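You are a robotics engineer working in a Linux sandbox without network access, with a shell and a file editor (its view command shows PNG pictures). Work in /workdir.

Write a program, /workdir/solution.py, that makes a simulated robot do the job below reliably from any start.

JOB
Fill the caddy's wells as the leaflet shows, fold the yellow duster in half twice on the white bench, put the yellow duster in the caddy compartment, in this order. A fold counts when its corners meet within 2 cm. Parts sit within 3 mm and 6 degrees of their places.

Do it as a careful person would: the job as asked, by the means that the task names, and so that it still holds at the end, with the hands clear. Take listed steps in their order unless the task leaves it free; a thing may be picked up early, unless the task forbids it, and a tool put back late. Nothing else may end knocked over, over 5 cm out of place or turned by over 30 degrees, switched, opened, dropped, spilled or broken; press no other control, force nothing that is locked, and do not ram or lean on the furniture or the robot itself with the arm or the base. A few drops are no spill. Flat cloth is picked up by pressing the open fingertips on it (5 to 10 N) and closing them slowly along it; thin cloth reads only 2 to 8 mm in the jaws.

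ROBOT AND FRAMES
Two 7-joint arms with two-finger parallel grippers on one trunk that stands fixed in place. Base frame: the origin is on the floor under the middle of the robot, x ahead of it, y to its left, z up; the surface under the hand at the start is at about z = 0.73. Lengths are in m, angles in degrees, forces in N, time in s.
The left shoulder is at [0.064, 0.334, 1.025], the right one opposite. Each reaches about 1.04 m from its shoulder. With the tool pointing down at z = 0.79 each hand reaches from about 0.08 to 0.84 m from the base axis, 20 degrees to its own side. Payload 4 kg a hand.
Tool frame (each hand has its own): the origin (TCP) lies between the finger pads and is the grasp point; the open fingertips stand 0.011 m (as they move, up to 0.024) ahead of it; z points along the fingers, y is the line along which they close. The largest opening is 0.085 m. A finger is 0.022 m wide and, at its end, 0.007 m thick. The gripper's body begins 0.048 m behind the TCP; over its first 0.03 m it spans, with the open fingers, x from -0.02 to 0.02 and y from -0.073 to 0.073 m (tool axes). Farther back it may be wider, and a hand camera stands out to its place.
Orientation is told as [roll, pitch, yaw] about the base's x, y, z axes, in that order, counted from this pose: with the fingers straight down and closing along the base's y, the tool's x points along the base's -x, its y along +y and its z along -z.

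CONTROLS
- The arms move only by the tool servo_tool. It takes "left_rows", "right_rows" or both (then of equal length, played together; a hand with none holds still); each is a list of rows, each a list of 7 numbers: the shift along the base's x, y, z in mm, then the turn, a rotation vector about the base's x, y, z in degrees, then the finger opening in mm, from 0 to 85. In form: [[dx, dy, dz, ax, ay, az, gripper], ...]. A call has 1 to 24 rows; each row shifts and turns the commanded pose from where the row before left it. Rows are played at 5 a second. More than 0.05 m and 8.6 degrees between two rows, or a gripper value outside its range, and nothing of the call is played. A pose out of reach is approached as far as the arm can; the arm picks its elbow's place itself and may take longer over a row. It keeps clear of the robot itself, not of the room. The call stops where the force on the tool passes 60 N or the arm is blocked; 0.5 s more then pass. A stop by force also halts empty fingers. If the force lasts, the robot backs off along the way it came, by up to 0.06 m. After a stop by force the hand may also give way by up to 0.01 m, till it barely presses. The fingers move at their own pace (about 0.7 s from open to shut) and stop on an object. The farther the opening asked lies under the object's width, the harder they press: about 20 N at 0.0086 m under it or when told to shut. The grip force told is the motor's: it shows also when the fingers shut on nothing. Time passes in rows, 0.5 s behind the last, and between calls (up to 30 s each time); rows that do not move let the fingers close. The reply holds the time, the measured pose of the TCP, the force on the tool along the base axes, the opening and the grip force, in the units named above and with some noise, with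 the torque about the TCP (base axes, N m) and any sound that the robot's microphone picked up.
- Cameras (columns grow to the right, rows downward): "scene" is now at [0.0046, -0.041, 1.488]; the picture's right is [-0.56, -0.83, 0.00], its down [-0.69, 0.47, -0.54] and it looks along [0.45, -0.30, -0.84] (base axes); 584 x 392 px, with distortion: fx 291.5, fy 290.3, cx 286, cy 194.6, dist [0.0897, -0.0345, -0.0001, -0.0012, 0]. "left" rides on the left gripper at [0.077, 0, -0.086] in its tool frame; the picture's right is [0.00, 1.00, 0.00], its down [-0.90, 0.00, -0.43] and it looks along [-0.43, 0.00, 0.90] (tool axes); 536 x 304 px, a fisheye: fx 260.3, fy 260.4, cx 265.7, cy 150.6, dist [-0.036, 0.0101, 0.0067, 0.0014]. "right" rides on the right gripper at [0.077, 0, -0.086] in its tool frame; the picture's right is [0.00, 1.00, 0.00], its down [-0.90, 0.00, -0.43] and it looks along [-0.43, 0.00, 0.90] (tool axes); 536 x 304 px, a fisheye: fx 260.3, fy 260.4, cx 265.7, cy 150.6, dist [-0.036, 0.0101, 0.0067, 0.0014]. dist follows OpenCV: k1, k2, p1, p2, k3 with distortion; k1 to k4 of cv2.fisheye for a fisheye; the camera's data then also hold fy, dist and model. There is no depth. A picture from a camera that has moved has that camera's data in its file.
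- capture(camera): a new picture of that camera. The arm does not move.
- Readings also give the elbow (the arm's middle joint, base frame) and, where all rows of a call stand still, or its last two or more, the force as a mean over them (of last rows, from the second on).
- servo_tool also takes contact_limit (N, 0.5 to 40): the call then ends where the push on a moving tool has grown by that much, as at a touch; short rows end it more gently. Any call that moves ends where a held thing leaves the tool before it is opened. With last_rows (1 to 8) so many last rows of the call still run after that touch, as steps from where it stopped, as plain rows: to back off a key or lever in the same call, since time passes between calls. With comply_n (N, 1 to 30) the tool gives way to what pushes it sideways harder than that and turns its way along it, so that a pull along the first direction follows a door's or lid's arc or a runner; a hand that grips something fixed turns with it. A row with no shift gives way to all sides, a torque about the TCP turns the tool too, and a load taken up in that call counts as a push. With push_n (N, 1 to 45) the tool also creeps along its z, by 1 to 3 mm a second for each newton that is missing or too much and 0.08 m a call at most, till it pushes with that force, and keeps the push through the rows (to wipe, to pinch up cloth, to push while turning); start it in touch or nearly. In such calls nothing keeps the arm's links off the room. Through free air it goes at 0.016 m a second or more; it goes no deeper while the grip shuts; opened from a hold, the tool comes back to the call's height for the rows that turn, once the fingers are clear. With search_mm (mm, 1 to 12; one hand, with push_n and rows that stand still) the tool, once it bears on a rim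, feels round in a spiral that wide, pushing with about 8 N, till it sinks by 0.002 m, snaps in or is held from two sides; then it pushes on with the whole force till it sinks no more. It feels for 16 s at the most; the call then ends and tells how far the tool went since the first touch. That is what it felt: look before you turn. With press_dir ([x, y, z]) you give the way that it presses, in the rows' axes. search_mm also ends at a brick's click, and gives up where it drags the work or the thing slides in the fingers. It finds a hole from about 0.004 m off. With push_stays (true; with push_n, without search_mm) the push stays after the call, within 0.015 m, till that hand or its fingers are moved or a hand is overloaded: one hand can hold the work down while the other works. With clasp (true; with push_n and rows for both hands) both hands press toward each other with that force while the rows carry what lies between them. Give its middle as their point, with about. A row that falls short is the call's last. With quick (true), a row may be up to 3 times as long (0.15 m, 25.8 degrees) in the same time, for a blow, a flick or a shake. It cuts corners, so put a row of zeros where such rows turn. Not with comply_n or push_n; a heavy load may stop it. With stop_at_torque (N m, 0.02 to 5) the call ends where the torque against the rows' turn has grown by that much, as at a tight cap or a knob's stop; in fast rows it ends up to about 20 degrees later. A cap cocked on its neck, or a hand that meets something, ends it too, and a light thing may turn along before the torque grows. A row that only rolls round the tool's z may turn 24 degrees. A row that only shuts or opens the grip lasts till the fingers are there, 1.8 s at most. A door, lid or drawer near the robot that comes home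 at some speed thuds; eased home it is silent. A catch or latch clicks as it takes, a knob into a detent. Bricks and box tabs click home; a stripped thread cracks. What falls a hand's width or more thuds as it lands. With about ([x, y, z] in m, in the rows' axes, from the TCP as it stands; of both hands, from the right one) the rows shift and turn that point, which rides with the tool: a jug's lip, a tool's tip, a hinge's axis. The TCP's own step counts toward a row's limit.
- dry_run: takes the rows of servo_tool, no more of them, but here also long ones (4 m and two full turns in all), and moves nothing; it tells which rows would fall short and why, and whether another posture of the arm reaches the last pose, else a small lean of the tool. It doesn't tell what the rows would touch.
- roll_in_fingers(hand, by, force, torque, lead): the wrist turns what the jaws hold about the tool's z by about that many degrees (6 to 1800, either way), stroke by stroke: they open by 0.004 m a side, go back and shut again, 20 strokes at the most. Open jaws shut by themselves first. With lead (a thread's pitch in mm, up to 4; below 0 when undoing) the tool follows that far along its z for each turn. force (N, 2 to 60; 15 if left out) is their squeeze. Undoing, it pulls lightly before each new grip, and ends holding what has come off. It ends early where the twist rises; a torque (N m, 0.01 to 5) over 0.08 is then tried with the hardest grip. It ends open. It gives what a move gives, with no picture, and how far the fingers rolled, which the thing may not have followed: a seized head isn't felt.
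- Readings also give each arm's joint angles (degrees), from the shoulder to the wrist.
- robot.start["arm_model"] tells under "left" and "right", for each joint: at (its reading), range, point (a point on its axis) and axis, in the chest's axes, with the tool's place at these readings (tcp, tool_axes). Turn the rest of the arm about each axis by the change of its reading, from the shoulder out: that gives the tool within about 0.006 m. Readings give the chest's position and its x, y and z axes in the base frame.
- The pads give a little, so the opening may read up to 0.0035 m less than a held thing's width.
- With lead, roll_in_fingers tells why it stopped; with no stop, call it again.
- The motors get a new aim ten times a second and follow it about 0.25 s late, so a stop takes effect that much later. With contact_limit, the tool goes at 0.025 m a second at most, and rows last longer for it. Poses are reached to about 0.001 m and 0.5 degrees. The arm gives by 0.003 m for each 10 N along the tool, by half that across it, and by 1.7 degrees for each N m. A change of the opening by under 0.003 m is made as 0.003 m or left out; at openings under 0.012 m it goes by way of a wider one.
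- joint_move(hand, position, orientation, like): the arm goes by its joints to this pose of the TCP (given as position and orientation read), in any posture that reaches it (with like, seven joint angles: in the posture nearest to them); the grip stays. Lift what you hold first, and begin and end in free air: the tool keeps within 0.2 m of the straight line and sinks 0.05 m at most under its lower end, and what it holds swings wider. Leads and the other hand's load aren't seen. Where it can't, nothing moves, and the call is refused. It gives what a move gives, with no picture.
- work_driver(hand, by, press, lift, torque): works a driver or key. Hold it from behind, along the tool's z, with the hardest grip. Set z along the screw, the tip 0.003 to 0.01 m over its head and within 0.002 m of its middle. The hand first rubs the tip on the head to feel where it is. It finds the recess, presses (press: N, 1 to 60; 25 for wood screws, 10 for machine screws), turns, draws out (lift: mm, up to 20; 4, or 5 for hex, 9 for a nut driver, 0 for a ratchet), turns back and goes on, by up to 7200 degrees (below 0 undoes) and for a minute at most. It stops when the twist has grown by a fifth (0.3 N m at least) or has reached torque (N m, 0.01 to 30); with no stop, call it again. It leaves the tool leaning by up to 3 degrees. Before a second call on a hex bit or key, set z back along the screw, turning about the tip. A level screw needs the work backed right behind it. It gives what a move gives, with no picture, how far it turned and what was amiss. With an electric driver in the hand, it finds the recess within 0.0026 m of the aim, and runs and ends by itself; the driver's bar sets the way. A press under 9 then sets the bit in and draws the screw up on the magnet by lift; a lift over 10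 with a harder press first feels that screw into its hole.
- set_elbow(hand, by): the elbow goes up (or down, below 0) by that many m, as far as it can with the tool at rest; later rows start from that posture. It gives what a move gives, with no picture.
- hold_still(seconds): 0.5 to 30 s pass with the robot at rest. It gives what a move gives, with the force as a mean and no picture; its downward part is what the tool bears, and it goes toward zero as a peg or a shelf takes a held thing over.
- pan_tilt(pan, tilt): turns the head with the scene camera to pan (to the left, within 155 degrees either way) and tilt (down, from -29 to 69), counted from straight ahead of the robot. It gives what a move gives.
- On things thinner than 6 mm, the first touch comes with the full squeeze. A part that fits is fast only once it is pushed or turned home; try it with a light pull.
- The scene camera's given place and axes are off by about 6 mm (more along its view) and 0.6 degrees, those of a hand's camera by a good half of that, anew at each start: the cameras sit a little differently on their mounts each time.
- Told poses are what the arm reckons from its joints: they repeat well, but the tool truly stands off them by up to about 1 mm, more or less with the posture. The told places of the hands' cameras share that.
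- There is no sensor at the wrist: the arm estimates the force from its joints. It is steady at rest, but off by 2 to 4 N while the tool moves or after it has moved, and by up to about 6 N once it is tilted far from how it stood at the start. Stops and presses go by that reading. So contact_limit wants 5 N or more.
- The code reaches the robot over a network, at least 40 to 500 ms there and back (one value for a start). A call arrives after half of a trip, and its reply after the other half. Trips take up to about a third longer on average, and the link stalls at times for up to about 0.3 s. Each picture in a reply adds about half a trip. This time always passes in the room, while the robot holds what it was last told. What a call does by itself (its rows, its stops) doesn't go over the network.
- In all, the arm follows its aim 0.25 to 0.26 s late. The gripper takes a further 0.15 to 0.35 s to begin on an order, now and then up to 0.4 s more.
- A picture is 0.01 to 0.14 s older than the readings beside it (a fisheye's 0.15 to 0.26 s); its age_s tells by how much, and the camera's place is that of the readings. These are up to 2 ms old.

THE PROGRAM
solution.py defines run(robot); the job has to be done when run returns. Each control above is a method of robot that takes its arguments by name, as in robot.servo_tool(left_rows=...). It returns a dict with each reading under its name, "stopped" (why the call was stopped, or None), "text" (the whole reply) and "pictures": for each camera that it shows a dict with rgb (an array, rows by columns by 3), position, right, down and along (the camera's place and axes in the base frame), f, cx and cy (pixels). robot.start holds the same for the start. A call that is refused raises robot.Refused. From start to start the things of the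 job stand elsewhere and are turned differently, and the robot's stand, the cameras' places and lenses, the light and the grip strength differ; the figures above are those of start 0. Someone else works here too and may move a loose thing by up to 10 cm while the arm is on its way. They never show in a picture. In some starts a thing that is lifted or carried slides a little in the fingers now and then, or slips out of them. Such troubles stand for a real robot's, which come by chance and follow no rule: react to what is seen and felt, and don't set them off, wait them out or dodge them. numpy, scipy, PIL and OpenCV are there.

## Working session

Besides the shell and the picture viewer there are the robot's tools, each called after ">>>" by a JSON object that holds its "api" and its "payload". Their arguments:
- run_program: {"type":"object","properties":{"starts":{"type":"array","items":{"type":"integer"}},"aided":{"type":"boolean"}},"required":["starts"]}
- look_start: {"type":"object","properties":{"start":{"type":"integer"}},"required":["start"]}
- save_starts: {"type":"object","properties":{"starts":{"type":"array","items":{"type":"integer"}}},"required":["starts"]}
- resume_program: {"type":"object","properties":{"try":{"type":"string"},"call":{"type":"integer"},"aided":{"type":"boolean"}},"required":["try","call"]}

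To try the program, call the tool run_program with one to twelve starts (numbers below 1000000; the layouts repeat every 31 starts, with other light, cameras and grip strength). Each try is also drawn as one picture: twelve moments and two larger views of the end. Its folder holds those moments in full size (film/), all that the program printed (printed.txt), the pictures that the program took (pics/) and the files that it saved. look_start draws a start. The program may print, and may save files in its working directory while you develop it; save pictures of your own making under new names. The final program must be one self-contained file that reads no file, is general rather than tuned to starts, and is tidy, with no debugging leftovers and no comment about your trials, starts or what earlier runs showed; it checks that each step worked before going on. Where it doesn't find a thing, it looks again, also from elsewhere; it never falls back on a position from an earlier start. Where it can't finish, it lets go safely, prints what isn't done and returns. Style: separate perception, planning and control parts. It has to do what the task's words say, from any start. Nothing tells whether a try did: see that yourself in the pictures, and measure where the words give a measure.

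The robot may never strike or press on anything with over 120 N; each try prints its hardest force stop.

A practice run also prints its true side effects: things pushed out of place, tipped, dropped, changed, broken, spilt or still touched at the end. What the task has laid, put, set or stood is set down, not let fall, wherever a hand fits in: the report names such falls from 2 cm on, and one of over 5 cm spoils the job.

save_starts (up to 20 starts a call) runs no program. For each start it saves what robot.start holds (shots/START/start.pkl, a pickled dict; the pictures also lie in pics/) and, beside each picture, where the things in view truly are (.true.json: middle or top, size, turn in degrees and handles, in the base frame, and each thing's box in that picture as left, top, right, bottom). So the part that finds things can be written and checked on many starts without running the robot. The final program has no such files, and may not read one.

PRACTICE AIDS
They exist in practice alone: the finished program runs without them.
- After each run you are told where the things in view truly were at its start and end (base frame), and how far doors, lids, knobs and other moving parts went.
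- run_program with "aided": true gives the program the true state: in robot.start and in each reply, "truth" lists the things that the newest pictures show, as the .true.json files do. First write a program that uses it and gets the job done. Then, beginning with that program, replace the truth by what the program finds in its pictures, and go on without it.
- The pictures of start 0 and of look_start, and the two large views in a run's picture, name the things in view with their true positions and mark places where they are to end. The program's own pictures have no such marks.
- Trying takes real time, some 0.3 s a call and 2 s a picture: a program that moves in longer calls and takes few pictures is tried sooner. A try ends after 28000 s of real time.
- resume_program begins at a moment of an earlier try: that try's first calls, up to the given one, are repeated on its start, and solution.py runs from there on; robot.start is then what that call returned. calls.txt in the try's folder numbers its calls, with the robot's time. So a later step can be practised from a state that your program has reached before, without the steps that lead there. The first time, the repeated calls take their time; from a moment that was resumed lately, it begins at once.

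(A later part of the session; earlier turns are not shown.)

```bash
cd /workdir; cat src/75_cloth.py; cat src/90_run.py
```

```text
# --------------------------------------------------------------------------------------
# Planning: handling the duster
# --------------------------------------------------------------------------------------

# Two fingertips on the cloth or the bench, `width` apart along `across`, with the anchor between them.
Pinch = namedtuple("Pinch", "anchor across R width")
RIDGE_INSET, RIDGE_WIDTH, RIDGE_TILT = 0.016, 0.036, 9
DRAG_WIDTH = 0.07
LOWEST_FINGER = BENCH_TOP + 0.004
SWING_PIVOT, SWING = np.array([-0.035, 0.151, 0.0]), np.radians(101)

# Jaws that take the duster by its faces where it stands out over the bench's edge. It leaves them at `point` toward
# `forward`, dipping by `dip` degrees. The camera is to the left (`side` 1) or the right (-1), and the wrist
# `askew` degrees to the right.
Grip = namedtuple("Grip", "point forward dip side askew")
GRIP_DIP, GRIP_GAP, GRIP_ASKEW, SAFE_BEND = 18, 0.004, (0, 12, 22), 6
FACES_WIDTH, FACES_TOUCH = 0.05, UP * fingertip(0.0)
RIDGE_END = -0.175
OVERHANG = 0.022
MAX_PULL = 0.08
ASIDE = 0.03


def pinch_pose(pinch, opening=None, lift=0.0):
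    """The tool's pose while the fingers are this far apart."""
    edge = -FINGER_HALF_WIDTH * np.sign(pinch.R[2, 0]) * (abs(pinch.R[2, 0]) > 0.03)
    touch = [edge, 0.0, fingertip(pinch.width if opening is None else opening)]
    return Pose(pinch.anchor + UP * lift - pinch.R @ touch, pinch.R)


def tilt_of(pinch):
    return np.degrees(np.arcsin(pinch.R[2, 0]))


def low_terrain(scene):
    """The terrain for work with the fingertips on the bench."""
    return Terrain(scene, 0.008, -0.004)


def ridge_pinches(terrain, frame):
    """By hand, the pinch at its end of the flat duster's middle line; None if one can't be made."""
    pinches = {}
    for hand, side in zip(HANDS, (1, -1)):
        anchor = place(frame, [0.0, side * (DUSTER_SIDE / 2 - RIDGE_INSET), 0.001])
        options = (Pinch(anchor, frame.R[:, 0], tool_frame(-frame.R[:, 1], tilt), RIDGE_WIDTH) for tilt in range(RIDGE_TILT, 40))
        pinches[hand] = next((pinch for pinch in options if can_take(hand, pinch_pose(pinch))), None)
        if pinches[hand] is None or terrain.lift(pinch_pose(pinches[hand]), hand_skin(RIDGE_WIDTH)) > 0:
            return None
    return pinches


def spot_cost(scene, terrain, frame):
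    """How ill a place suits the first fold."""
    rim = place(frame, polygon(rectangle(*np.outer([1, 1], [-0.5, 0.5])) * DUSTER_SIDE, 8)[0])
    x, y, _ = local_to(scene.bench, rim).T
    if x.min() < -BENCH_DEPTH / 2 - 0.003 or y.min() < -BENCH_WIDTH / 2 or scene.ground(rim, 0.004).max() > BENCH_TOP:
        return np.inf
    pinches = ridge_pinches(terrain, frame)
    return sum(map(tilt_of, pinches.values())) if pinches else np.inf


def folding_spot(scene, frame):
    """Where the flat duster, turned as it is, is best pinched by both hands."""
    terrain = low_terrain(scene)
    points = place(scene.bench, lattice(np.arange(-0.17, -0.09, 0.01), np.arange(-0.23, -0.07, 0.01), 0.0).reshape(-1, 3))
    costs = np.array([spot_cost(scene, terrain, Pose(point, frame.R)) for point in points]).reshape(8, -1)
    costs = np.minimum(ndimage.maximum_filter(costs, 3), costs + 8).ravel() + 20 * length(points - frame.p)
    return Pose(points[np.argmin(costs)], frame.R) if np.isfinite(costs.min()) else None


def sliding(pose, frames):
    """The tool's poses, from this one on, while the duster under its fingertips goes through these frames."""
    return [compose(frame, compose(inverse(frames[0]), pose)) for frame in frames]


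def drag_pinch(terrain, hand, frames, lead, tilts=range(0, 45, 3)):
    """The open fingertips on the duster, side by side and `lead` ahead of its middle, to slide it through frames; or None."""
    start, way = frames[0], unit(frames[-1].p - frames[0].p)
    anchor, angles = level(start.p + lead * way, BENCH_TOP + 0.001), heading(start.R[:, 0]) + HEADINGS
    options = [(tilt + 25 * abs(np.cross(along(angle), way)[2]) + 10 * (sign < 0), angle, sign * tilt)
               for angle in angles for tilt in tilts for sign in (1, -1)]
    for _, angle, tilt in sorted(options):
        pinch = Pinch(anchor, along(angle + np.pi / 2), tool_frame(along(angle), tilt), DRAG_WIDTH)
        poses = sliding(pinch_pose(pinch), frames)
        if all(in_reach(hand, pose) for pose in poses) and is_free(terrain, hand, poses, DRAG_WIDTH):
            return pinch
    return None


def half_turn(terrain, hand, frame, goal):
    """The fingertips on the folded duster's middle, and the frames that turn it round and take it on to a point; or None."""
    for side, by in itertools.product((1, -1), (-np.pi, np.pi)):
        pinch = Pinch(level(frame.p, BENCH_TOP + 0.001), frame.R[:, 1], tool_frame(side * frame.R[:, 0]), DRAG_WIDTH)
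        by += wrap(heading(terrain.grid.frame.R[:, 0]) - heading(frame.R[:, 0]))
        frames = [Pose(frame.p, turn(UP * angle) @ frame.R) for angle in np.linspace(0, by, 13)]
        frames.append(Pose(goal, frames[-1].R))
        poses = sliding(pinch_pose(pinch), frames)
        if all(in_reach(hand, pose) for pose in poses) and is_free(terrain, hand, poses, DRAG_WIDTH):
            return pinch, frames
    return None


def leaning(R, direction, degrees):
    """The tool's axes with the wrist swung toward a direction."""
    return turn(np.cross(UP, direction) * np.radians(degrees)) @ R


def lowest(pose, opening):
    """How high the hand's lowest point is."""
    return place(pose, hand_skin(opening))[:, 2].min()


def carrying(touches, stations, step=0.012, floor=LOWEST_FINGER):
    """Rows that take the pinched cloth through stations. By hand: where the cloth is in the tool frame, and
    for each station where it is to be, with the tool's axes."""
    ways = {hand: [] for hand in touches}
    for k in range(1, len(next(iter(stations.values())))):
        legs = {hand: (way[k - 1], way[k].p - way[k - 1].p, turn_vector(way[k].R @ way[k - 1].R.T)) for hand, way in stations.items()}
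        count = int(max(max(length(shift) / step, length(by) / 0.07) for _, shift, by in legs.values())) + 1
        for hand, (start, shift, by) in legs.items():
            for share in np.arange(1, count + 1) / count:
                pose = leaned_into_reach(hand, start.p + shift * share, turn(by * share) @ start.R, touches[hand])
                ways[hand].append(moved(pose, UP * max(floor - lowest(pose, 0.003), 0.0)))
    return ways


def past_plate(scene):
    """The leftmost place along the bench's near edge at which a level hand is well clear of the robot's plate."""
    plate = local_to(scene.bench, rectangle(*ROBOT_PLATE, BENCH_TOP))
    return plate[plate[:, 0] > -BENCH_DEPTH / 2 - 0.1, 1].min(initial=0.1) - 0.055


def strip_middle(scene, y):
    """How far to the left the middle of the halved duster is laid: near y, with room to swing it round."""
    spots = lattice(np.arange(-0.28, -0.04, 0.01), np.arange(-0.2, 0.1, 0.005), 0.0)
    taken = spots[scene.ground(place(scene.bench, spots)) > BENCH_TOP]
    return max(min(y, -0.125, taken[:, 1].min(initial=0.1) - 0.185, past_plate(scene) - 0.062), -0.235)


def ridge_ways(scene, held):
    """Ways for both hands to lift the duster by its middle line, so that its halves hang together, and to lay it down.

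    The first ones draw it onto the bench over the near edge, with the hands leaning more and more away from the robot.
    """
    ahead, left = scene.bench.R.T[:2]
    middle, across = (held["left"].p + held["right"].p) / 2, held["left"].p - held["right"].p
    square = turn(UP * wrap(heading(left) - heading(across)))
    y = strip_middle(scene, local_to(scene.bench, middle)[1])
    over_edge = ((-0.335, 0.10), (-0.335, 0.05), (-0.27, 0.04), (RIDGE_END - 0.033, 0.015), (RIDGE_END, 0.006))
    on_top = ((-0.27, 0.13), (-0.19, 0.085), (-0.07, 0.006))
    for stops, leans in ((over_edge, (0, 0)), (over_edge, (15, 0)), (over_edge, (25, 0)), (over_edge, (25, 15)),
                         (over_edge, (35, 25)), (on_top, (15, 15)), (on_top, (30, 15))):
        stations = {}
        for hand, side, lean in zip(HANDS, (1, -1), leans):
            out = side * (length(across) / 2 + 0.002)
            stations[hand] = [held[hand], moved(held[hand], UP * stops[0][1])] + [
                Pose(place(scene.bench, [x, y + out, z + 0.001]), leaning(square @ held[hand].R, ahead, lean)) for x, z in stops]
        wrists = [pose.p - WRIST_BACK * pose.R[:, 2] for pose in stations["left"][2:]]
        if length(level(wrists - SHOULDER["right"])).min() > 0.21:
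            yield stations


def swing_way(scene, held):
    """Stations for the hand that keeps the right end of the crease. It draws that end round to the back, about a
    point near the crease, so that the strip is kept taut as it turns."""
    pivot = held.p + scene.bench.R @ SWING_PIVOT
    return [Pose(pivot + R @ (held.p - pivot), R @ held.R) for R in turn(np.outer(np.linspace(0, SWING, 11), UP))]


def by_faces(grip, ahead=0.0, up=0.0, dip=None):
    """A station for a grip, that far ahead and up from its point."""
    R = leaning(tool_frame(grip.side * np.cross(UP, grip.forward)), -grip.forward, 90 - (grip.dip if dip is None else dip))
    return Pose(grip.point + ahead * grip.forward + up * UP, R @ turn([0.0, np.radians(grip.askew) * grip.side, 0.0]))


def tool_at(station):
    """The tool's pose while the jaws hold the duster by its faces at a station."""
    return Pose(station.p - station.R @ FACES_TOUCH, station.R)


def fits_at_edge(scene, pose):
    """Whether the open hand, low in front of the bench, is clear of the robot's plate and the table beside the bench."""
    points = place(pose, hand_skin(FACES_WIDTH))
    beside = local_to(scene.bench, points)[:, 1] < 0.01 - BENCH_WIDTH / 2
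    over_plate = within(upright(0, 0, 0, 0), ROBOT_PLATE, points, 0.015)
    return bool(np.all(points[:, 2] > np.where(over_plate, ROBOT_PLATE_TOP + 0.025, np.where(beside, BENCH_TOP + 0.012, 0.0))))


def near_side(sheet, stage):
    """The frame at the point by which the duster is taken: the middle of the strip's end, or near the packet's corners."""
    R = frame_of(sheet.corners).R
    return Pose(sheet.corners[1:3].mean(axis=0) + R @ [-stage.depth, ASIDE * (stage is QUARTERED), 0.0], R)


def way_to_edge(scene, point, stage):
    """The shift that brings this point of the duster out over the bench's edge, where it can be taken."""
    x, y, _ = local_to(scene.bench, point)
    leftmost = min(past_plate(scene), lifting_place(scene)) if stage is QUARTERED else past_plate(scene)
    return scene.bench.R @ [-BENCH_DEPTH / 2 - OVERHANG - x, min(leftmost - y, 0.0), 0.0]


def edge_grips(scene, frame):
    """The grips at the bench's edge that fit this point of the duster's near side."""
    forward = frame.R[:, 0]
    back = (local_to(scene.bench, frame.p)[0] + BENCH_DEPTH / 2 + GRIP_GAP) / (forward @ scene.bench.R[:, 0])
    grips = (Grip(level(frame.p - back * forward, BENCH_TOP + 0.002), forward, dip, side, askew)
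             for side, dip, askew in itertools.product((-1, 1), (GRIP_DIP, GRIP_DIP + 10), GRIP_ASKEW))
    return [grip for grip in grips if fits_at_edge(scene, tool_at(by_faces(grip)))]


def way_in(grip):
    """Stations from over the bench's edge down in front of it, and on to the grip."""
    return [by_faces(grip, 0.015, 0.15, 90), by_faces(grip, -0.043, 0.06, 52), by_faces(grip, -0.055), by_faces(grip)]


def fold_span(grip, far_end):
    """How far ahead the jaws must go to lay the strip's near end on its far end. It falls a little forward from them."""
    return 2 * (far_end - grip.point) @ grip.forward - DUSTER_SIDE - 0.0055


def over_way(grip, far_end, pull, dip):
    """Stations that pull the strip nearer and take its near end up and over onto its far end, like a page of a book.

    A pulled strip lags and runs a little to the right.
    """
    span = fold_span(grip, far_end) + 0.055 * pull
    drift = 0.07 * pull * np.cross(grip.forward, UP)
    arch = ((0.03, 0.3, 0.12), (0.2, 0.78, 0.42), (0.5, 1, 0.72), (0.75, 0.72, 0.92), (0.92, 0.3, 1), (1, 0, 1))
    return [by_faces(grip)] + [
        moved(by_faces(grip, span * share - pull, 0.44 * span * rise + 0.004 * share, grip.dip + (180 - dip - grip.dip) * turned), drift * share)
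        for share, rise, turned in arch]


def folding_way(terrain, hand, grip, far_end):
    """The way over that ends with the fingers as flat as the arm can hold them; or None."""
    options = sorted((max(dip, 60) + 0.01 * dip + 100 * pull, pull, dip) for pull in (0.0, MAX_PULL / 2, MAX_PULL) for dip in range(43, 110, 4))
    for _, pull, dip in options:
        way = over_way(grip, far_end, pull, dip)
        if all(in_reach(hand, tool_at(station)) for station in way[-3:]):
            if is_free(terrain, hand, carrying({hand: FACES_TOUCH}, {hand: way[2:]})[hand]):
                return way
    return None


def way_up(grip):
    """Stations that raise the folded duster till it hangs."""
    return [by_faces(grip, *stop) for stop in ((), (0.0, 0.025, grip.dip + 8), (0.012, 0.06, 52), (0.045, 0.1, 75), (0.08, 0.14, 90))]


def least_bend(stations):
    """How near the right wrist comes to being straight along a way with the duster held by its faces."""
    return min(wrist_bend("right", pose) for pose in carrying({"right": FACES_TOUCH}, {"right": stations}, 0.03, 0.0)["right"])


def best_first(options):
    """Pairs of a grip and its way on, from such pairs with their costs. A wrist that gets straight swerves or flips over."""
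    costs = [cost + 12 * rank + 6 * np.clip(SAFE_BEND - least_bend(way), 0, 20) for rank, (cost, _, way) in enumerate(options)]
    return [options[k][1:] for k in np.argsort(costs)]


def lifting_place(scene):
    """The leftmost place along the bench's near edge from which the duster is raised with the wrist well bent."""
    for y in np.arange(0.05, -0.2, -0.01):
        point = place(scene.bench, [-BENCH_DEPTH / 2 - GRIP_GAP, y, 0.0])
        if least_bend(way_up(Grip(point, scene.bench.R[:, 0], GRIP_DIP, -1, GRIP_ASKEW[1]))) > SAFE_BEND:
            break
    return y


def stowing_ways(scene, hand, grip, start):
    """Ways from start to hang the duster into the compartment and lay it down there, the gentlest first.

    Each comes with its cost and with the direction in which the duster then lies from the fingers.
    """
    terrain, high, options = Terrain(scene, 0.005, 0.001), CADDY_FLOOR + 0.19, []
    for quarter, off, dip, twist in itertools.product(range(4), {0, grip.askew}, (46, 52, 60, 72), (-1, 0, 1)):
        forward, lengthwise = along(heading(scene.caddy.R[:, 0]) + np.radians(90 * quarter - off)), quarter % 2
        middle = place(scene.caddy, rectangle(*COMPARTMENT).mean(axis=0) - [0.006 * lengthwise, 0.0, 0.0])
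        there = grip._replace(point=level(middle, CADDY_FLOOR) + ASIDE * np.cross(UP, forward), forward=forward)
        stops = ((0.067, 1.0, 0.122, 1.0), (0.04, 1.0, 0.098, 0.65), (-0.009, 0.6, 0.06, 0.25), (-0.041, 0.2, 0.027, 0.05), (-0.048, 0.0, 0.006, 0.0))
        down = [by_faces(there, ahead + (0.035 * drag - 0.005) * lengthwise, up, dip + (90 - dip) * steep) for ahead, drag, up, steep in stops]
        by = wrap(heading(down[0].R[:, 1]) - heading(start.R[:, 1])) + 2 * np.pi * twist
        across = [Pose(level(start.p + (down[0].p - start.p) * share, high), turn(UP * by * share) @ start.R) for share in np.linspace(0, 1, 5)]
        if abs(by) < 4:
            options.append((dip + off + 2 * abs(by) - 10 * lengthwise, [start] + across + down, forward))
    for cost, way, forward in sorted(options, key=lambda option: option[0]):
        poses = carrying({hand: FACES_TOUCH}, {hand: way}, 0.025, CADDY_FLOOR + 0.004)[hand]
        if length(turn_vector(poses[-1].R @ way[-1].R.T)) < 0.15 and is_free(terrain, hand, poses):
            yield cost, way, forward


def is_free(terrain, hand, way, opening=0.008):
    """Whether the hand can pass through these poses without meeting something or overturning its wrist."""
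    rolls = [wrist_roll(hand, pose) for pose in way]
    return (max(map(abs, rolls)) < ROLL_LIMIT and abs(np.diff(rolls)).max() < 1
            and all(terrain.lift(pose, hand_skin(opening)) <= 0 for pose in way[::-2]))
# --------------------------------------------------------------------------------------
# The job
# --------------------------------------------------------------------------------------

STEPS = ("fill the caddy's wells", "fold the duster in half", "fold it in half again", "put it in the compartment")


def worked(step, *arguments):
    """Does a step and tells whether it worked; if it didn't, prints why."""
    try:
        step(*arguments)
    except Exception as trouble:
        log('EXC', _tb.format_exc()[-700:].replace('\n', ' | '))
        print(f"Stopped: {trouble}")
        return False
    return True


def run(robot):
    bench, undone = Bench(robot), list(STEPS)
    if worked(bench.find_scene):
        filler, folder = Filler(bench), Folder(bench)
        for step in (filler.fill_all, folder.fold_once, folder.fold_again, folder.stow):
            if not worked(step):
                break
            undone.pop(0)
        worked(filler.get_rid)
        worked(folder.let_go)
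        if not undone and not worked(filler.check_all):
            undone.append(STEPS[0])
        for hand in HANDS:
            worked(bench.park, hand)
    print("Not done: " + "; ".join(undone) if undone else "Done.")
```

```bash
cd /workdir; ls runs/053_start667 | head -50; tail -30 runs/053_start667/log.txt | cut -c1-1500; tail -30 runs/053_start667/calls.txt
```

```text
calls.txt
film
film.png
log.txt
pics
printed.txt
solution.py
v_000_left.pkl
v_000_right.pkl
v_000_scene.pkl
v_015_left.pkl
v_018_left.pkl
v_021_left.pkl
v_024_left.pkl
v_029_left.pkl
v_033_left.pkl
v_037_left.pkl
v_041_left.pkl
v_045_left.pkl
v_049_left.pkl
v_056_left.pkl
v_065_left.pkl
v_073_left.pkl
v_078_left.pkl
v_082_left.pkl
v_094_left.pkl
v_098_left.pkl
v_110_left.pkl
v_116_left.pkl
v_124_left.pkl
v_132_left.pkl
v_136_left.pkl
v_140_left.pkl
v_152_left.pkl
v_156_left.pkl
v_168_left.pkl
v_174_left.pkl
v_182_left.pkl
v_190_left.pkl
v_194_left.pkl
v_198_left.pkl
v_210_left.pkl
v_214_left.pkl
v_226_left.pkl
v_230_left.pkl
v_242_left.pkl
v_248_left.pkl
v_256_left.pkl
v_263_left.pkl
v_267_left.pkl
 771.9 FIND 2 (array([1, 0, 1, 1]), '(-290 -144) (-39 -147) (-39 -23) (-287 -23)', array([ 1.,  0., -2., -3.]))
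 771.9 REL swung (-290 -145 1) (-41 -143 1) (-42 -144 1) (-291 -136 1) max 250 top 13 gap 9
 771.9 SIZE [ 1.  0. -2. -3.]
 771.9 TO EDGE [-32.9085   0.       0.    ]
 777.8 TRAVEL 468 right [ 0.628 -0.167  0.867] 0 28 [19. 47.  6. 69. -5. 64. 32.] 
 779.1 GLANCE (array([0, 0, 0, 1]), '(-289 -144) (-125 -147) (-123 -25) (-289 -18)', np.True_)
 787.4 PRESS [(np.float64(-2.0), 0, np.float64(5.8))]
 795.6 TRAVEL 479 right [ 0.681 -0.163  0.904] 0 -55 [ 24.  54.  25.  50. -20.  80. -45.] 
 796.9 FIND 1 (array([1, 1, 0, 0]), '(-323 -147) (-74 -149) (-72 -25) (-322 -23)', array([-1.,  0.,  0.,  0.]))
 798.8 TRAVEL 482 right [ 0.667 -0.15   0.904] 0 -56 [ 26.  52.  25.  54. -20.  78. -46.] 
 800.0 FIND 2 (array([1, 1, 1, 0]), '(-324 -146) (-75 -149) (-66 -22) (-320 -20)', array([-1.,  3.,  4.,  2.]))
 800.0 REL dragged (-324 -146 1) (-74 -149 1) (-75 -147 1) (-324 -136 1) max 250 top 13 
 800.0 TO EDGE [-1.899  0.     0.   ]
 804.4 TRAVEL 486 right [ 0.59  -0.207  0.966] 12 -54 [ 20.  42.  25.  64. -25.  87. -42.] 
 805.9 GLANCE (array([0, 1, 1, 1]), '(-323 -138) (-75 -148) (-65 -24) (-319 -15)', np.True_)
 805.9 FACES (-304 -80) (18, -1, 12) [ 0.9997 -0.0237  0.    ] 4 (-167 -89) 78
 812.8 LOW None [-43.  76. -14. 116. -90.  58.  97.] [-0.7 -1.6  3. ]
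 812.8 REL low (-324 -146 1) (-74 -149 1) (-75 -147 1) (-324 -136 1) max 250 top 13 
 819.7 SHORT 496 [('right', array([ 0.5577, -0.2382,  0.7329]), array([ 0.5625, -0.2329,  0.7393]), array([-38.,  76., -17., 113., -96.,  55.,  96.]))] time: 819.7 left_position: [0.1732, 0.6398, 1.0] left_orientation: [-0.1, 0.0, 169.7] left_ft_force: [0.8, 0.5, 1.6] left_mean force: [0.95, 0.38, 1.64] left_torque: [0.04, 0.05, 0.13] left_gripper_wi
 822.4 REL clamped (-328 -146 1) (-78 -151 1) (-80 -149 1) (-328 -135 0) max 251 top 13 
 822.4 CLAMP 4.0 [-13.7 -10.6   3.3]
 831.7 CORNER (-150 -153) (-146 -147) [3.8789 5.6442 0.    ]
 831.7 REL arch (-285 -145 114) (-145 -147 1) (-147 -146 1) (-286 -134 115) max 182 top 116 
 839.0 SHORT 507 [('right', array([ 0.6863, -0.1148,  0.7679]), array([ 0.6813, -0.1195,  0.762 ]), array([ 19.,  71.,  19.,  37., -28.,  83., -52.]))] time: 839.0 left_position: [0.1732, 0.64, 0.9998] left_orientation: [0.0, 0.0, 169.7] left_ft_force: [0.5, 0.4, 1.3] left_mean force: [0.46, 0.57, 1.49] left_torque: [0.08, 0.06, 0.06] left_gripper_wi
 839.0 SETBACK the duster was not carried through: the arm fell short
 839.0 EXC Traceback (most recent call last): |   File "solution.py", line 2783, in worked |     step(*arguments) |     ~~~~^^^^^^^^^^^^ |   File "solution.py", line 2710, in fold_again |     self.carry({hand: way[4:]}, 0.008, BENCH_TOP + 0.0055) |     ~~~~~~~~~~^^^^^^^^^^^^^^^^^^^^^^^^^^^^^^^^^^^^^^^^^^^^ |   File "solution.py", line 2508, in carry |     raise Setback(f"the duster was not carried through: {stopped or 'it left the fingers'}") | <run_path>.Setback: the duster was not carried through: the arm fell short | 
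 857.7 TRAVEL 512 right [ 0.378 -0.242  1.   ] 0 80 [ 11.   6.  -5. 109.   1.  64.  80.] 
 857.7 SWING right [ 11.   6.  -5. 109.   1.  64.  80.]
 863.5 SWUNG right [-64.   6.   6. 109.  -0.  65.  81.]
 863.5 END cpu 34
485 802.8 s servo_tool
486 804.4 s servo_tool
487 804.7 s dry_run
488 805.9 s hold_still
489 806.3 s capture
490 811.5 s servo_tool
491 812.8 s hold_still
492 813.1 s capture
493 815.5 s servo_tool
494 817.1 s servo_tool
495 818.5 s servo_tool
496 819.7 s hold_still
497 821.4 s servo_tool
498 822.4 s servo_tool
499 822.6 s capture
500 825.8 s servo_tool
501 827.1 s hold_still
502 830.4 s servo_tool
503 831.7 s hold_still
504 832.0 s capture
505 834.4 s servo_tool
506 837.8 s servo_tool
507 839.0 s hold_still
508 848.1 s servo_tool
509 849.9 s servo_tool
510 851.5 s servo_tool
511 853.1 s servo_tool
512 857.7 s servo_tool
513 862.2 s joint_move
514 863.5 s hold_still
```

```bash
cd /workdir; grep -E "CLAMP|FACES|LOW" runs/053_*/log.txt runs/050_*/log.txt | cut -c1-150
```

```text
runs/053_start612/log.txt: 623.0 FACES (-304 -69) (18, -1, 22) [ 0.9994 -0.0335  0.    ] 17 (-164 -79) 64
runs/053_start612/log.txt: 630.0 LOW None [-40.  75.   2. 118. -78.  72.  97.] [0.9 0.8 2.6]
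runs/053_start612/log.txt: 638.6 CLAMP 2.1 [-0.2  0.  -0.8]
runs/053_start612/log.txt: 705.9 FACES (-304 -128) (18, -1, 12) [0.9939 0.1101 0.    ] 17 (-224 -119) 78
runs/053_start612/log.txt: 712.8 LOW None [-41.  73.   2. 109. -75.  73.  89.] [1.  3.3 0.6]
runs/053_start612/log.txt: 721.1 CLAMP 3.2 [-0.8  1.3  0.6]
runs/053_start626/log.txt: 776.6 FACES (-304 -103) (18, -1, 22) [ 0.9989 -0.0475  0.    ] 20 (-165 -115) 66
runs/053_start626/log.txt: 782.9 LOW None [-50.  76. -12. 113. -70.  59.  87.] [ 0.   1.3 -1.4]
runs/053_start626/log.txt: 789.7 CLAMP 2.1 [-2.4  0.2  0.8]
runs/053_start626/log.txt: 847.0 FACES (-304 -136) (18, -1, 12) [0.9973 0.0736 0.    ] 13 (-224 -131) 78
runs/053_start626/log.txt: 853.3 LOW None [-49.  74. -10. 110. -73.  62.  88.] [ 0.7  0.8 -1.4]
runs/053_start626/log.txt: 860.0 CLAMP 3.3 [ 0.6 -0.3  2. ]
runs/053_start656/log.txt: 673.5 FACES (-304 -164) (18, -1, 12) [ 0.9985 -0.054   0.    ] 20 (-165 -177) 78
runs/053_start656/log.txt: 679.9 LOW None [-43.  73.   0. 105. -82.  73.  84.] [-0.5 -0.7 -0.6]
runs/053_start656/log.txt: 686.9 CLAMP 2.1 [ 1.2 -0.6 -1. ]
runs/053_start656/log.txt: 746.6 FACES (-304 -136) (18, -1, 12) [0.9976 0.0688 0.    ] 21 (-224 -130) 78
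runs/053_start656/log.txt: 753.2 LOW None [-53.  75. -16. 102. -66.  60.  77.] [ 1.  -0.9 -1.2]
runs/053_start656/log.txt: 760.4 CLAMP 3.2 [1.7 0.1 3.2]
runs/053_start660/log.txt: 607.1 FACES (-304 -193) (18, -1, 12) [0.9999 0.017  0.    ] 22 (-86 -189) 46
runs/053_start660/log.txt: 613.3 LOW None [-132.   74.   -1.  116.  -37.   64.   91.] [ 2.  -0.4  3. ]
runs/053_start660/log.txt: 619.8 CLAMP 1.9 [0.6 0.3 5. ]
runs/053_start660/log.txt: 680.1 FACES (-304 -190) (18, -1, 12) [0.9983 0.0577 0.    ] 25 (-224 -185) 78
runs/053_start660/log.txt: 686.3 LOW None [-142.   76.  -16.  114.  -22.   58.   75.] [ 1.8 -0.3  3.6]
runs/053_start660/log.txt: 692.8 CLAMP 3.2 [2.  0.4 3.9]
runs/053_start662/log.txt: 511.5 FACES (-304 -70) (18, -1, 22) [ 0.9969 -0.0788  0.    ] 22 (-166 -87) 67
runs/053_start662/log.txt: 517.5 LOW None [-50.  75. -12. 112. -71.  60.  86.] [0.8 0.3 0.6]
runs/053_start662/log.txt: 524.0 CLAMP 1.9 [-0.5  0.3  1.6]
runs/053_start662/log.txt: 578.0 FACES (-304 -76) (18, -1, 12) [0.9976 0.0694 0.    ] 12 (-224 -70) 78
runs/053_start662/log.txt: 584.0 LOW None [-48.  74. -10. 111. -74.  62.  88.] [ 0.4 -0.6 -0.4]
runs/053_start662/log.txt: 590.5 CLAMP 3.2 [ 0.6 -0.2  0.9]
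runs/053_start663/log.txt: 744.2 FACES (-304 -165) (18, -1, 12) [ 0.9988 -0.0485  0.    ] 21 (-95 -175) 42
runs/053_start663/log.txt: 751.5 LOW None [-139.   74.   -6.  118.  -35.   59.   89.] [0.8 0.7 1.2]
runs/053_start663/log.txt: 760.1 CLAMP 1.9 [0.5 1.4 0.9]
runs/053_start663/log.txt: 834.1 FACES (-304 -159) (18, -1, 12) [0.9986 0.0532 0.    ] 24 (-224 -155) 78
runs/053_start663/log.txt: 841.9 LOW None [-142.   76.  -16.  114.  -23.   57.   76.] [1.2 0.3 1.7]
runs/053_start663/log.txt: 850.7 CLAMP 3.1 [1.  0.9 3. ]
runs/053_start664/log.txt: 639.0 FACES (-304 -93) (18, -1, 0) [0.9998 0.0216 0.    ] 8 (-165 -95) 67
runs/053_start664/log.txt: 645.5 LOW None [-82.  86. -40. 114. -55.  29.  80.] [ 2.4  0.7 -0.4]
runs/053_start664/log.txt: 652.4 CLAMP 2.0 [ 0.2  0.5 -1.4]
runs/053_start664/log.txt: 709.7 FACES (-304 -62) (18, -1, 12) [0.9955 0.0943 0.    ] 25 (-224 -55) 78
runs/053_start664/log.txt: 715.9 LOW None [-55.  74. -10. 103. -61.  65.  79.] [ 1.7  0.8 -0.7]
runs/053_start664/log.txt: 722.7 CLAMP 3.2 [-3.3 -1.5 -0.7]
runs/053_start666/log.txt: 744.2 FACES (-304 -193) (18, -1, 12) [ 0.9998 -0.0177  0.    ] 21 (-88 -197) 46
runs/053_start666/log.txt: 750.9 LOW None [-140.   75.  -10.  117.  -31.   58.   84.] [ 0.8  1.8 -2.1]
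runs/053_start666/log.txt: 758.2 CLAMP 2.0 [-0.5 -0.7 -1.9]
runs/053_start666/log.txt: 822.1 FACES (-304 -189) (18, -1, 12) [0.9989 0.047  0.    ] 24 (-224 -185) 78
runs/053_start666/log.txt: 828.7 LOW None [-119.   74.   14.  116.  -46.   75.  103.] [ 2.3  1.1 -2.2]
runs/053_start666/log.txt: 836.2 CLAMP 3.2 [-0.5 -0.2  0.6]
runs/053_start667/log.txt: 805.9 FACES (-304 -80) (18, -1, 12) [ 0.9997 -0.0237  0.    ] 4 (-167 -89) 78
runs/053_start667/log.txt: 812.8 LOW None [-43.  76. -14. 116. -90.  58.  97.] [-0.7 -1.6  3. ]
runs/053_start667/log.txt: 822.4 CLAMP 4.0 [-13.7 -10.6   3.3]
runs/053_start669/log.txt: 519.5 FACES (-304 -73) (18, -1, 22) [ 0.9983 -0.0589  0.    ] 11 (-165 -87) 64
runs/053_start669/log.txt: 525.7 LOW None [-35.  76.   6. 122. -84.  77. 103.] [-1.9 -1.9 -0.6]
runs/053_start669/log.txt: 532.5 CLAMP 2.0 [-2.1 -3.6  0.2]
runs/053_start669/log.txt: 593.4 FACES (-304 -144) (18, -1, 12) [0.9966 0.0824 0.    ] 13 (-224 -137) 78
runs/053_start669/log.txt: 599.7 LOW None [-71.  85. -39. 110. -44.  35.  66.] [-0.4 -3.8 -0.5]
runs/053_start669/log.txt: 606.3 CLAMP 3.2 [-0.5 -3.1  2.4]
runs/053_start670/log.txt: 552.0 FACES (-304 -155) (18, -1, 12) [ 0.9982 -0.0595  0.    ] 18 (-168 -168) 78
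runs/053_start670/log.txt: 558.0 LOW None [-58.  77. -23. 106. -71.  50.  81.] [ 1.2  0.1 -0.3]
runs/053_start670/log.txt: 564.4 CLAMP 4.0 [-12.7  -9.2   0.3]
runs/053_start670/log.txt: 618.8 FACES (-304 -129) (18, -1, 12) [0.9976 0.0697 0.    ] 21 (-224 -123) 78
runs/053_start670/log.txt: 624.8 LOW None [-51.  75. -15. 102. -67.  60.  77.] [ 1.7  1.  -0.1]
runs/053_start670/log.txt: 632.0 CLAMP 6.1000000000000005 [-12.  -12.2   2. ]
runs/053_start671/log.txt: 759.8 FACES (-304 -65) (18, -1, 12) [ 0.9994 -0.0344  0.    ] 20 (-163 -75) 71
runs/053_start671/log.txt: 766.0 LOW None [-56.  74.  -8. 112. -72.  64.  89.] [ 1.3 -0.9 -2.8]
runs/053_start671/log.txt: 772.8 CLAMP 1.9 [ 0.7 -0.1 -0.8]
runs/053_start671/log.txt: 829.5 FACES (-304 -42) (18, -1, 12) [0.9942 0.1073 0.    ] 22 (-224 -34) 78
runs/053_start671/log.txt: 835.7 LOW None [-50.  73.  -2. 107. -67.  71.  86.] [ 1.1 -0.5 -1.8]
runs/053_start671/log.txt: 842.3 CLAMP 2.9 [ 0.5 -0.6  2.8]
runs/050_start612/log.txt: 621.4 FACES (-304 -80) (18, -1, 12) [0.9986 0.0535 0.    ] 9 (-169 -78) 68
runs/050_start612/log.txt: 628.4 LOW None [-42.  75.   0. 121. -83.  70. 103.] [ 1.3  1.6 -0.2]
runs/050_start612/log.txt: 636.7 CLAMP 2.1 [1.4 1.3 0.5]
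runs/050_start612/log.txt: 702.4 FACES (-304 -125) (18, -1, 12) [0.9947 0.1031 0.    ] 16 (-224 -117) 78
runs/050_start612/log.txt: 709.4 LOW None [-42.  73.   0. 110. -75.  72.  90.] [0.3 2.  0.5]
runs/050_start612/log.txt: 717.5 CLAMP 2.8 [1.  2.4 2.4]
runs/050_start625/log.txt: 771.8 FACES (-304 -156) (18, -1, 0) [0.9979 0.0648 0.    ] 8 (-172 -153) 75
runs/050_start625/log.txt: 778.9 LOW None [-54.  75. -14. 111. -83.  58.  93.] [0.6 2.2 1.4]
runs/050_start625/log.txt: 787.5 CLAMP 1.9 [2.1 0.8 1.2]
runs/050_start625/log.txt: 853.6 FACES (-304 -117) (18, -1, 12) [0.9992 0.0389 0.    ] 16 (-224 -114) 78
runs/050_start625/log.txt: 860.6 LOW None [-46.  74.  -5. 107. -76.  68.  86.] [1.6 2.  1.4]
runs/050_start625/log.txt: 869.5 CLAMP 3.3 [1.  2.3 4.1]
runs/050_start627/log.txt: 538.4 FACES (-304 -78) (18, -1, 12) [0.9988 0.0495 0.    ] 17 (-168 -77) 71
runs/050_start627/log.txt: 544.7 LOW None [-43.  74.  -2. 113. -80.  70.  93.] [4.2 2.7 0.2]
runs/050_start627/log.txt: 552.0 CLAMP 2.1 [ 3.4 -0.6  3.4]
runs/050_start627/log.txt: 609.9 FACES (-304 -78) (18, -1, 12) [0.9935 0.1141 0.    ] 16 (-225 -68) 78
runs/050_start627/log.txt: 616.2 LOW None [-41.  73.   1. 110. -76.  72.  89.] [ 4.8  1.4 -0.6]
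runs/050_start627/log.txt: 623.5 CLAMP 3.3 [2.1 2.7 5.2]
runs/050_start628/log.txt: 592.5 FACES (-304 -88) (18, -1, 12) [0.9994 0.0357 0.    ] 8 (-174 -89) 68
runs/050_start628/log.txt: 599.1 LOW None [-39.  75.   2. 120. -85.  73. 102.] [ 0.5  3.4 -0.5]
runs/050_start628/log.txt: 606.5 CLAMP 1.9 [1.  2.1 0.8]
runs/050_start628/log.txt: 669.1 FACES (-304 -125) (18, -1, 12) [0.9947 0.1032 0.    ] 15 (-224 -117) 78
runs/050_start628/log.txt: 675.7 LOW None [-40.  73.   2. 110. -78.  73.  90.] [ 0.5  3.2 -1.2]
runs/050_start628/log.txt: 683.1 CLAMP 3.6 [-2.8  1.9  2.5]
runs/050_start630/log.txt: 563.1 FACES (-304 -84) (18, -1, 22) [0.9993 0.0364 0.    ] 21 (-170 -85) 68
runs/050_start630/log.txt: 569.3 LOW None [-58.  84. -35. 109. -52.  39.  69.] [0.2 2.6 3.7]
runs/050_start630/log.txt: 575.9 CLAMP 1.9 [-3.1  0.4  4. ]
runs/050_start630/log.txt: 632.2 FACES (-304 -148) (18, -1, 12) [0.9936 0.113  0.    ] 17 (-225 -139) 78
runs/050_start630/log.txt: 638.3 LOW None [-54.  78. -28. 104. -62.  47.  74.] [-1.1  0.8  2.8]
runs/050_start630/log.txt: 645.0 CLAMP 3.2 [-2.3 -0.7  4.3]
runs/050_start643/log.txt: 613.6 FACES (-304 -76) (18, -1, 12) [0.9987 0.0503 0.    ] 7 (-166 -74) 68
runs/050_start643/log.txt: 620.6 LOW None [-39.  75.   2. 122. -85.  71. 104.] [-0.3  2.9  3.7]
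runs/050_start643/log.txt: 628.7 CLAMP 2.1 [-0.3  2.   5.1]
runs/050_start643/log.txt: 694.9 FACES (-304 -137) (18, -1, 12) [0.9952 0.0978 0.    ] 16 (-224 -129) 78
runs/050_start643/log.txt: 701.8 LOW None [-41.  73.   0. 109. -77.  72.  88.] [-0.3  2.1  3.7]
runs/050_start643/log.txt: 710.1 CLAMP 2.7 [-0.4  2.8  8.7]
runs/050_start644/log.txt: 645.0 FACES (-304 -76) (18, -1, 12) [0.9993 0.0378 0.    ] 5 (-174 -76) 68
runs/050_start644/log.txt: 652.5 LOW None [-84. 100. -53. 121.   2.  14.  28.] [-0.1 -1.8  1.6]
runs/050_start644/log.txt: 660.7 CLAMP 1.9 [ 0.6 -2.   4. ]
runs/050_start644/log.txt: 727.3 FACES (-304 -136) (18, -1, 12) [0.9968 0.0799 0.    ] 14 (-224 -130) 78
runs/050_start644/log.txt: 734.4 LOW None [-72.  87. -42. 109. -38.  33.  61.] [-0.8 -1.7  1.4]
runs/050_start644/log.txt: 742.6 CLAMP 3.1 [ 1.4 -1.9  4.7]
runs/050_start646/log.txt: 768.3 FACES (-304 -75) (18, -1, 12) [0.9993 0.0378 0.    ] 11 (-167 -75) 78
runs/050_start646/log.txt: 774.4 LOW None [-48.  77. -19. 112. -80.  52.  91.] [-1.   0.6  0.7]
runs/050_start646/log.txt: 781.1 CLAMP 2.1 [0.  1.7 4.2]
runs/050_start646/log.txt: 837.2 FACES (-304 -97) (18, -1, 12) [0.9961 0.0884 0.    ] 15 (-224 -90) 78
runs/050_start646/log.txt: 843.3 LOW None [-44.  75. -14. 106. -76.  60.  83.] [-0.3  1.   0.8]
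runs/050_start646/log.txt: 849.9 CLAMP 2.8 [0.2 1.7 6.8]
runs/050_start647/log.txt: 632.4 FACES (-304 -190) (18, -1, 12) [0.9993 0.038  0.    ] 22 (-98 -182) 46
runs/050_start647/log.txt: 639.1 LOW None [-132.   74.   -3.  115.  -35.   63.   89.] [-1.  -0.4 -2.1]
runs/050_start647/log.txt: 646.9 CLAMP 2.0 [-3.   1.3 -2. ]
runs/050_start647/log.txt: 713.1 FACES (-304 -187) (18, -1, 12) [0.9986 0.0538 0.    ] 24 (-224 -183) 78
runs/050_start647/log.txt: 719.9 LOW None [-142.   75.  -16.  115.  -22.   57.   75.] [-3.1 -0.5 -2.2]
runs/050_start647/log.txt: 727.4 CLAMP 3.3 [-3.   0.3 -1.3]
runs/050_start652/log.txt: 606.9 FACES (-304 -138) (18, -1, 12) [0.9995 0.0323 0.    ] 22 (-92 -131) 46
runs/050_start652/log.txt: 613.0 LOW None [-131.   74.   -1.  115.  -36.   64.   91.] [-0.4 -1.6  1.5]
runs/050_start652/log.txt: 619.3 CLAMP 1.9 [-1.8 -1.1  1.7]
runs/050_start652/log.txt: 689.4 FACES (-304 -137) (18, -1, 12) [0.9942 0.1078 0.    ] 26 (-224 -128) 78
runs/050_start652/log.txt: 695.5 LOW None [-137.   75.  -14.  112.  -24.   60.   77.] [-1.6 -1.   3.6]
runs/050_start652/log.txt: 702.3 CLAMP 3.2 [-3.8 -0.8  2.3]
```

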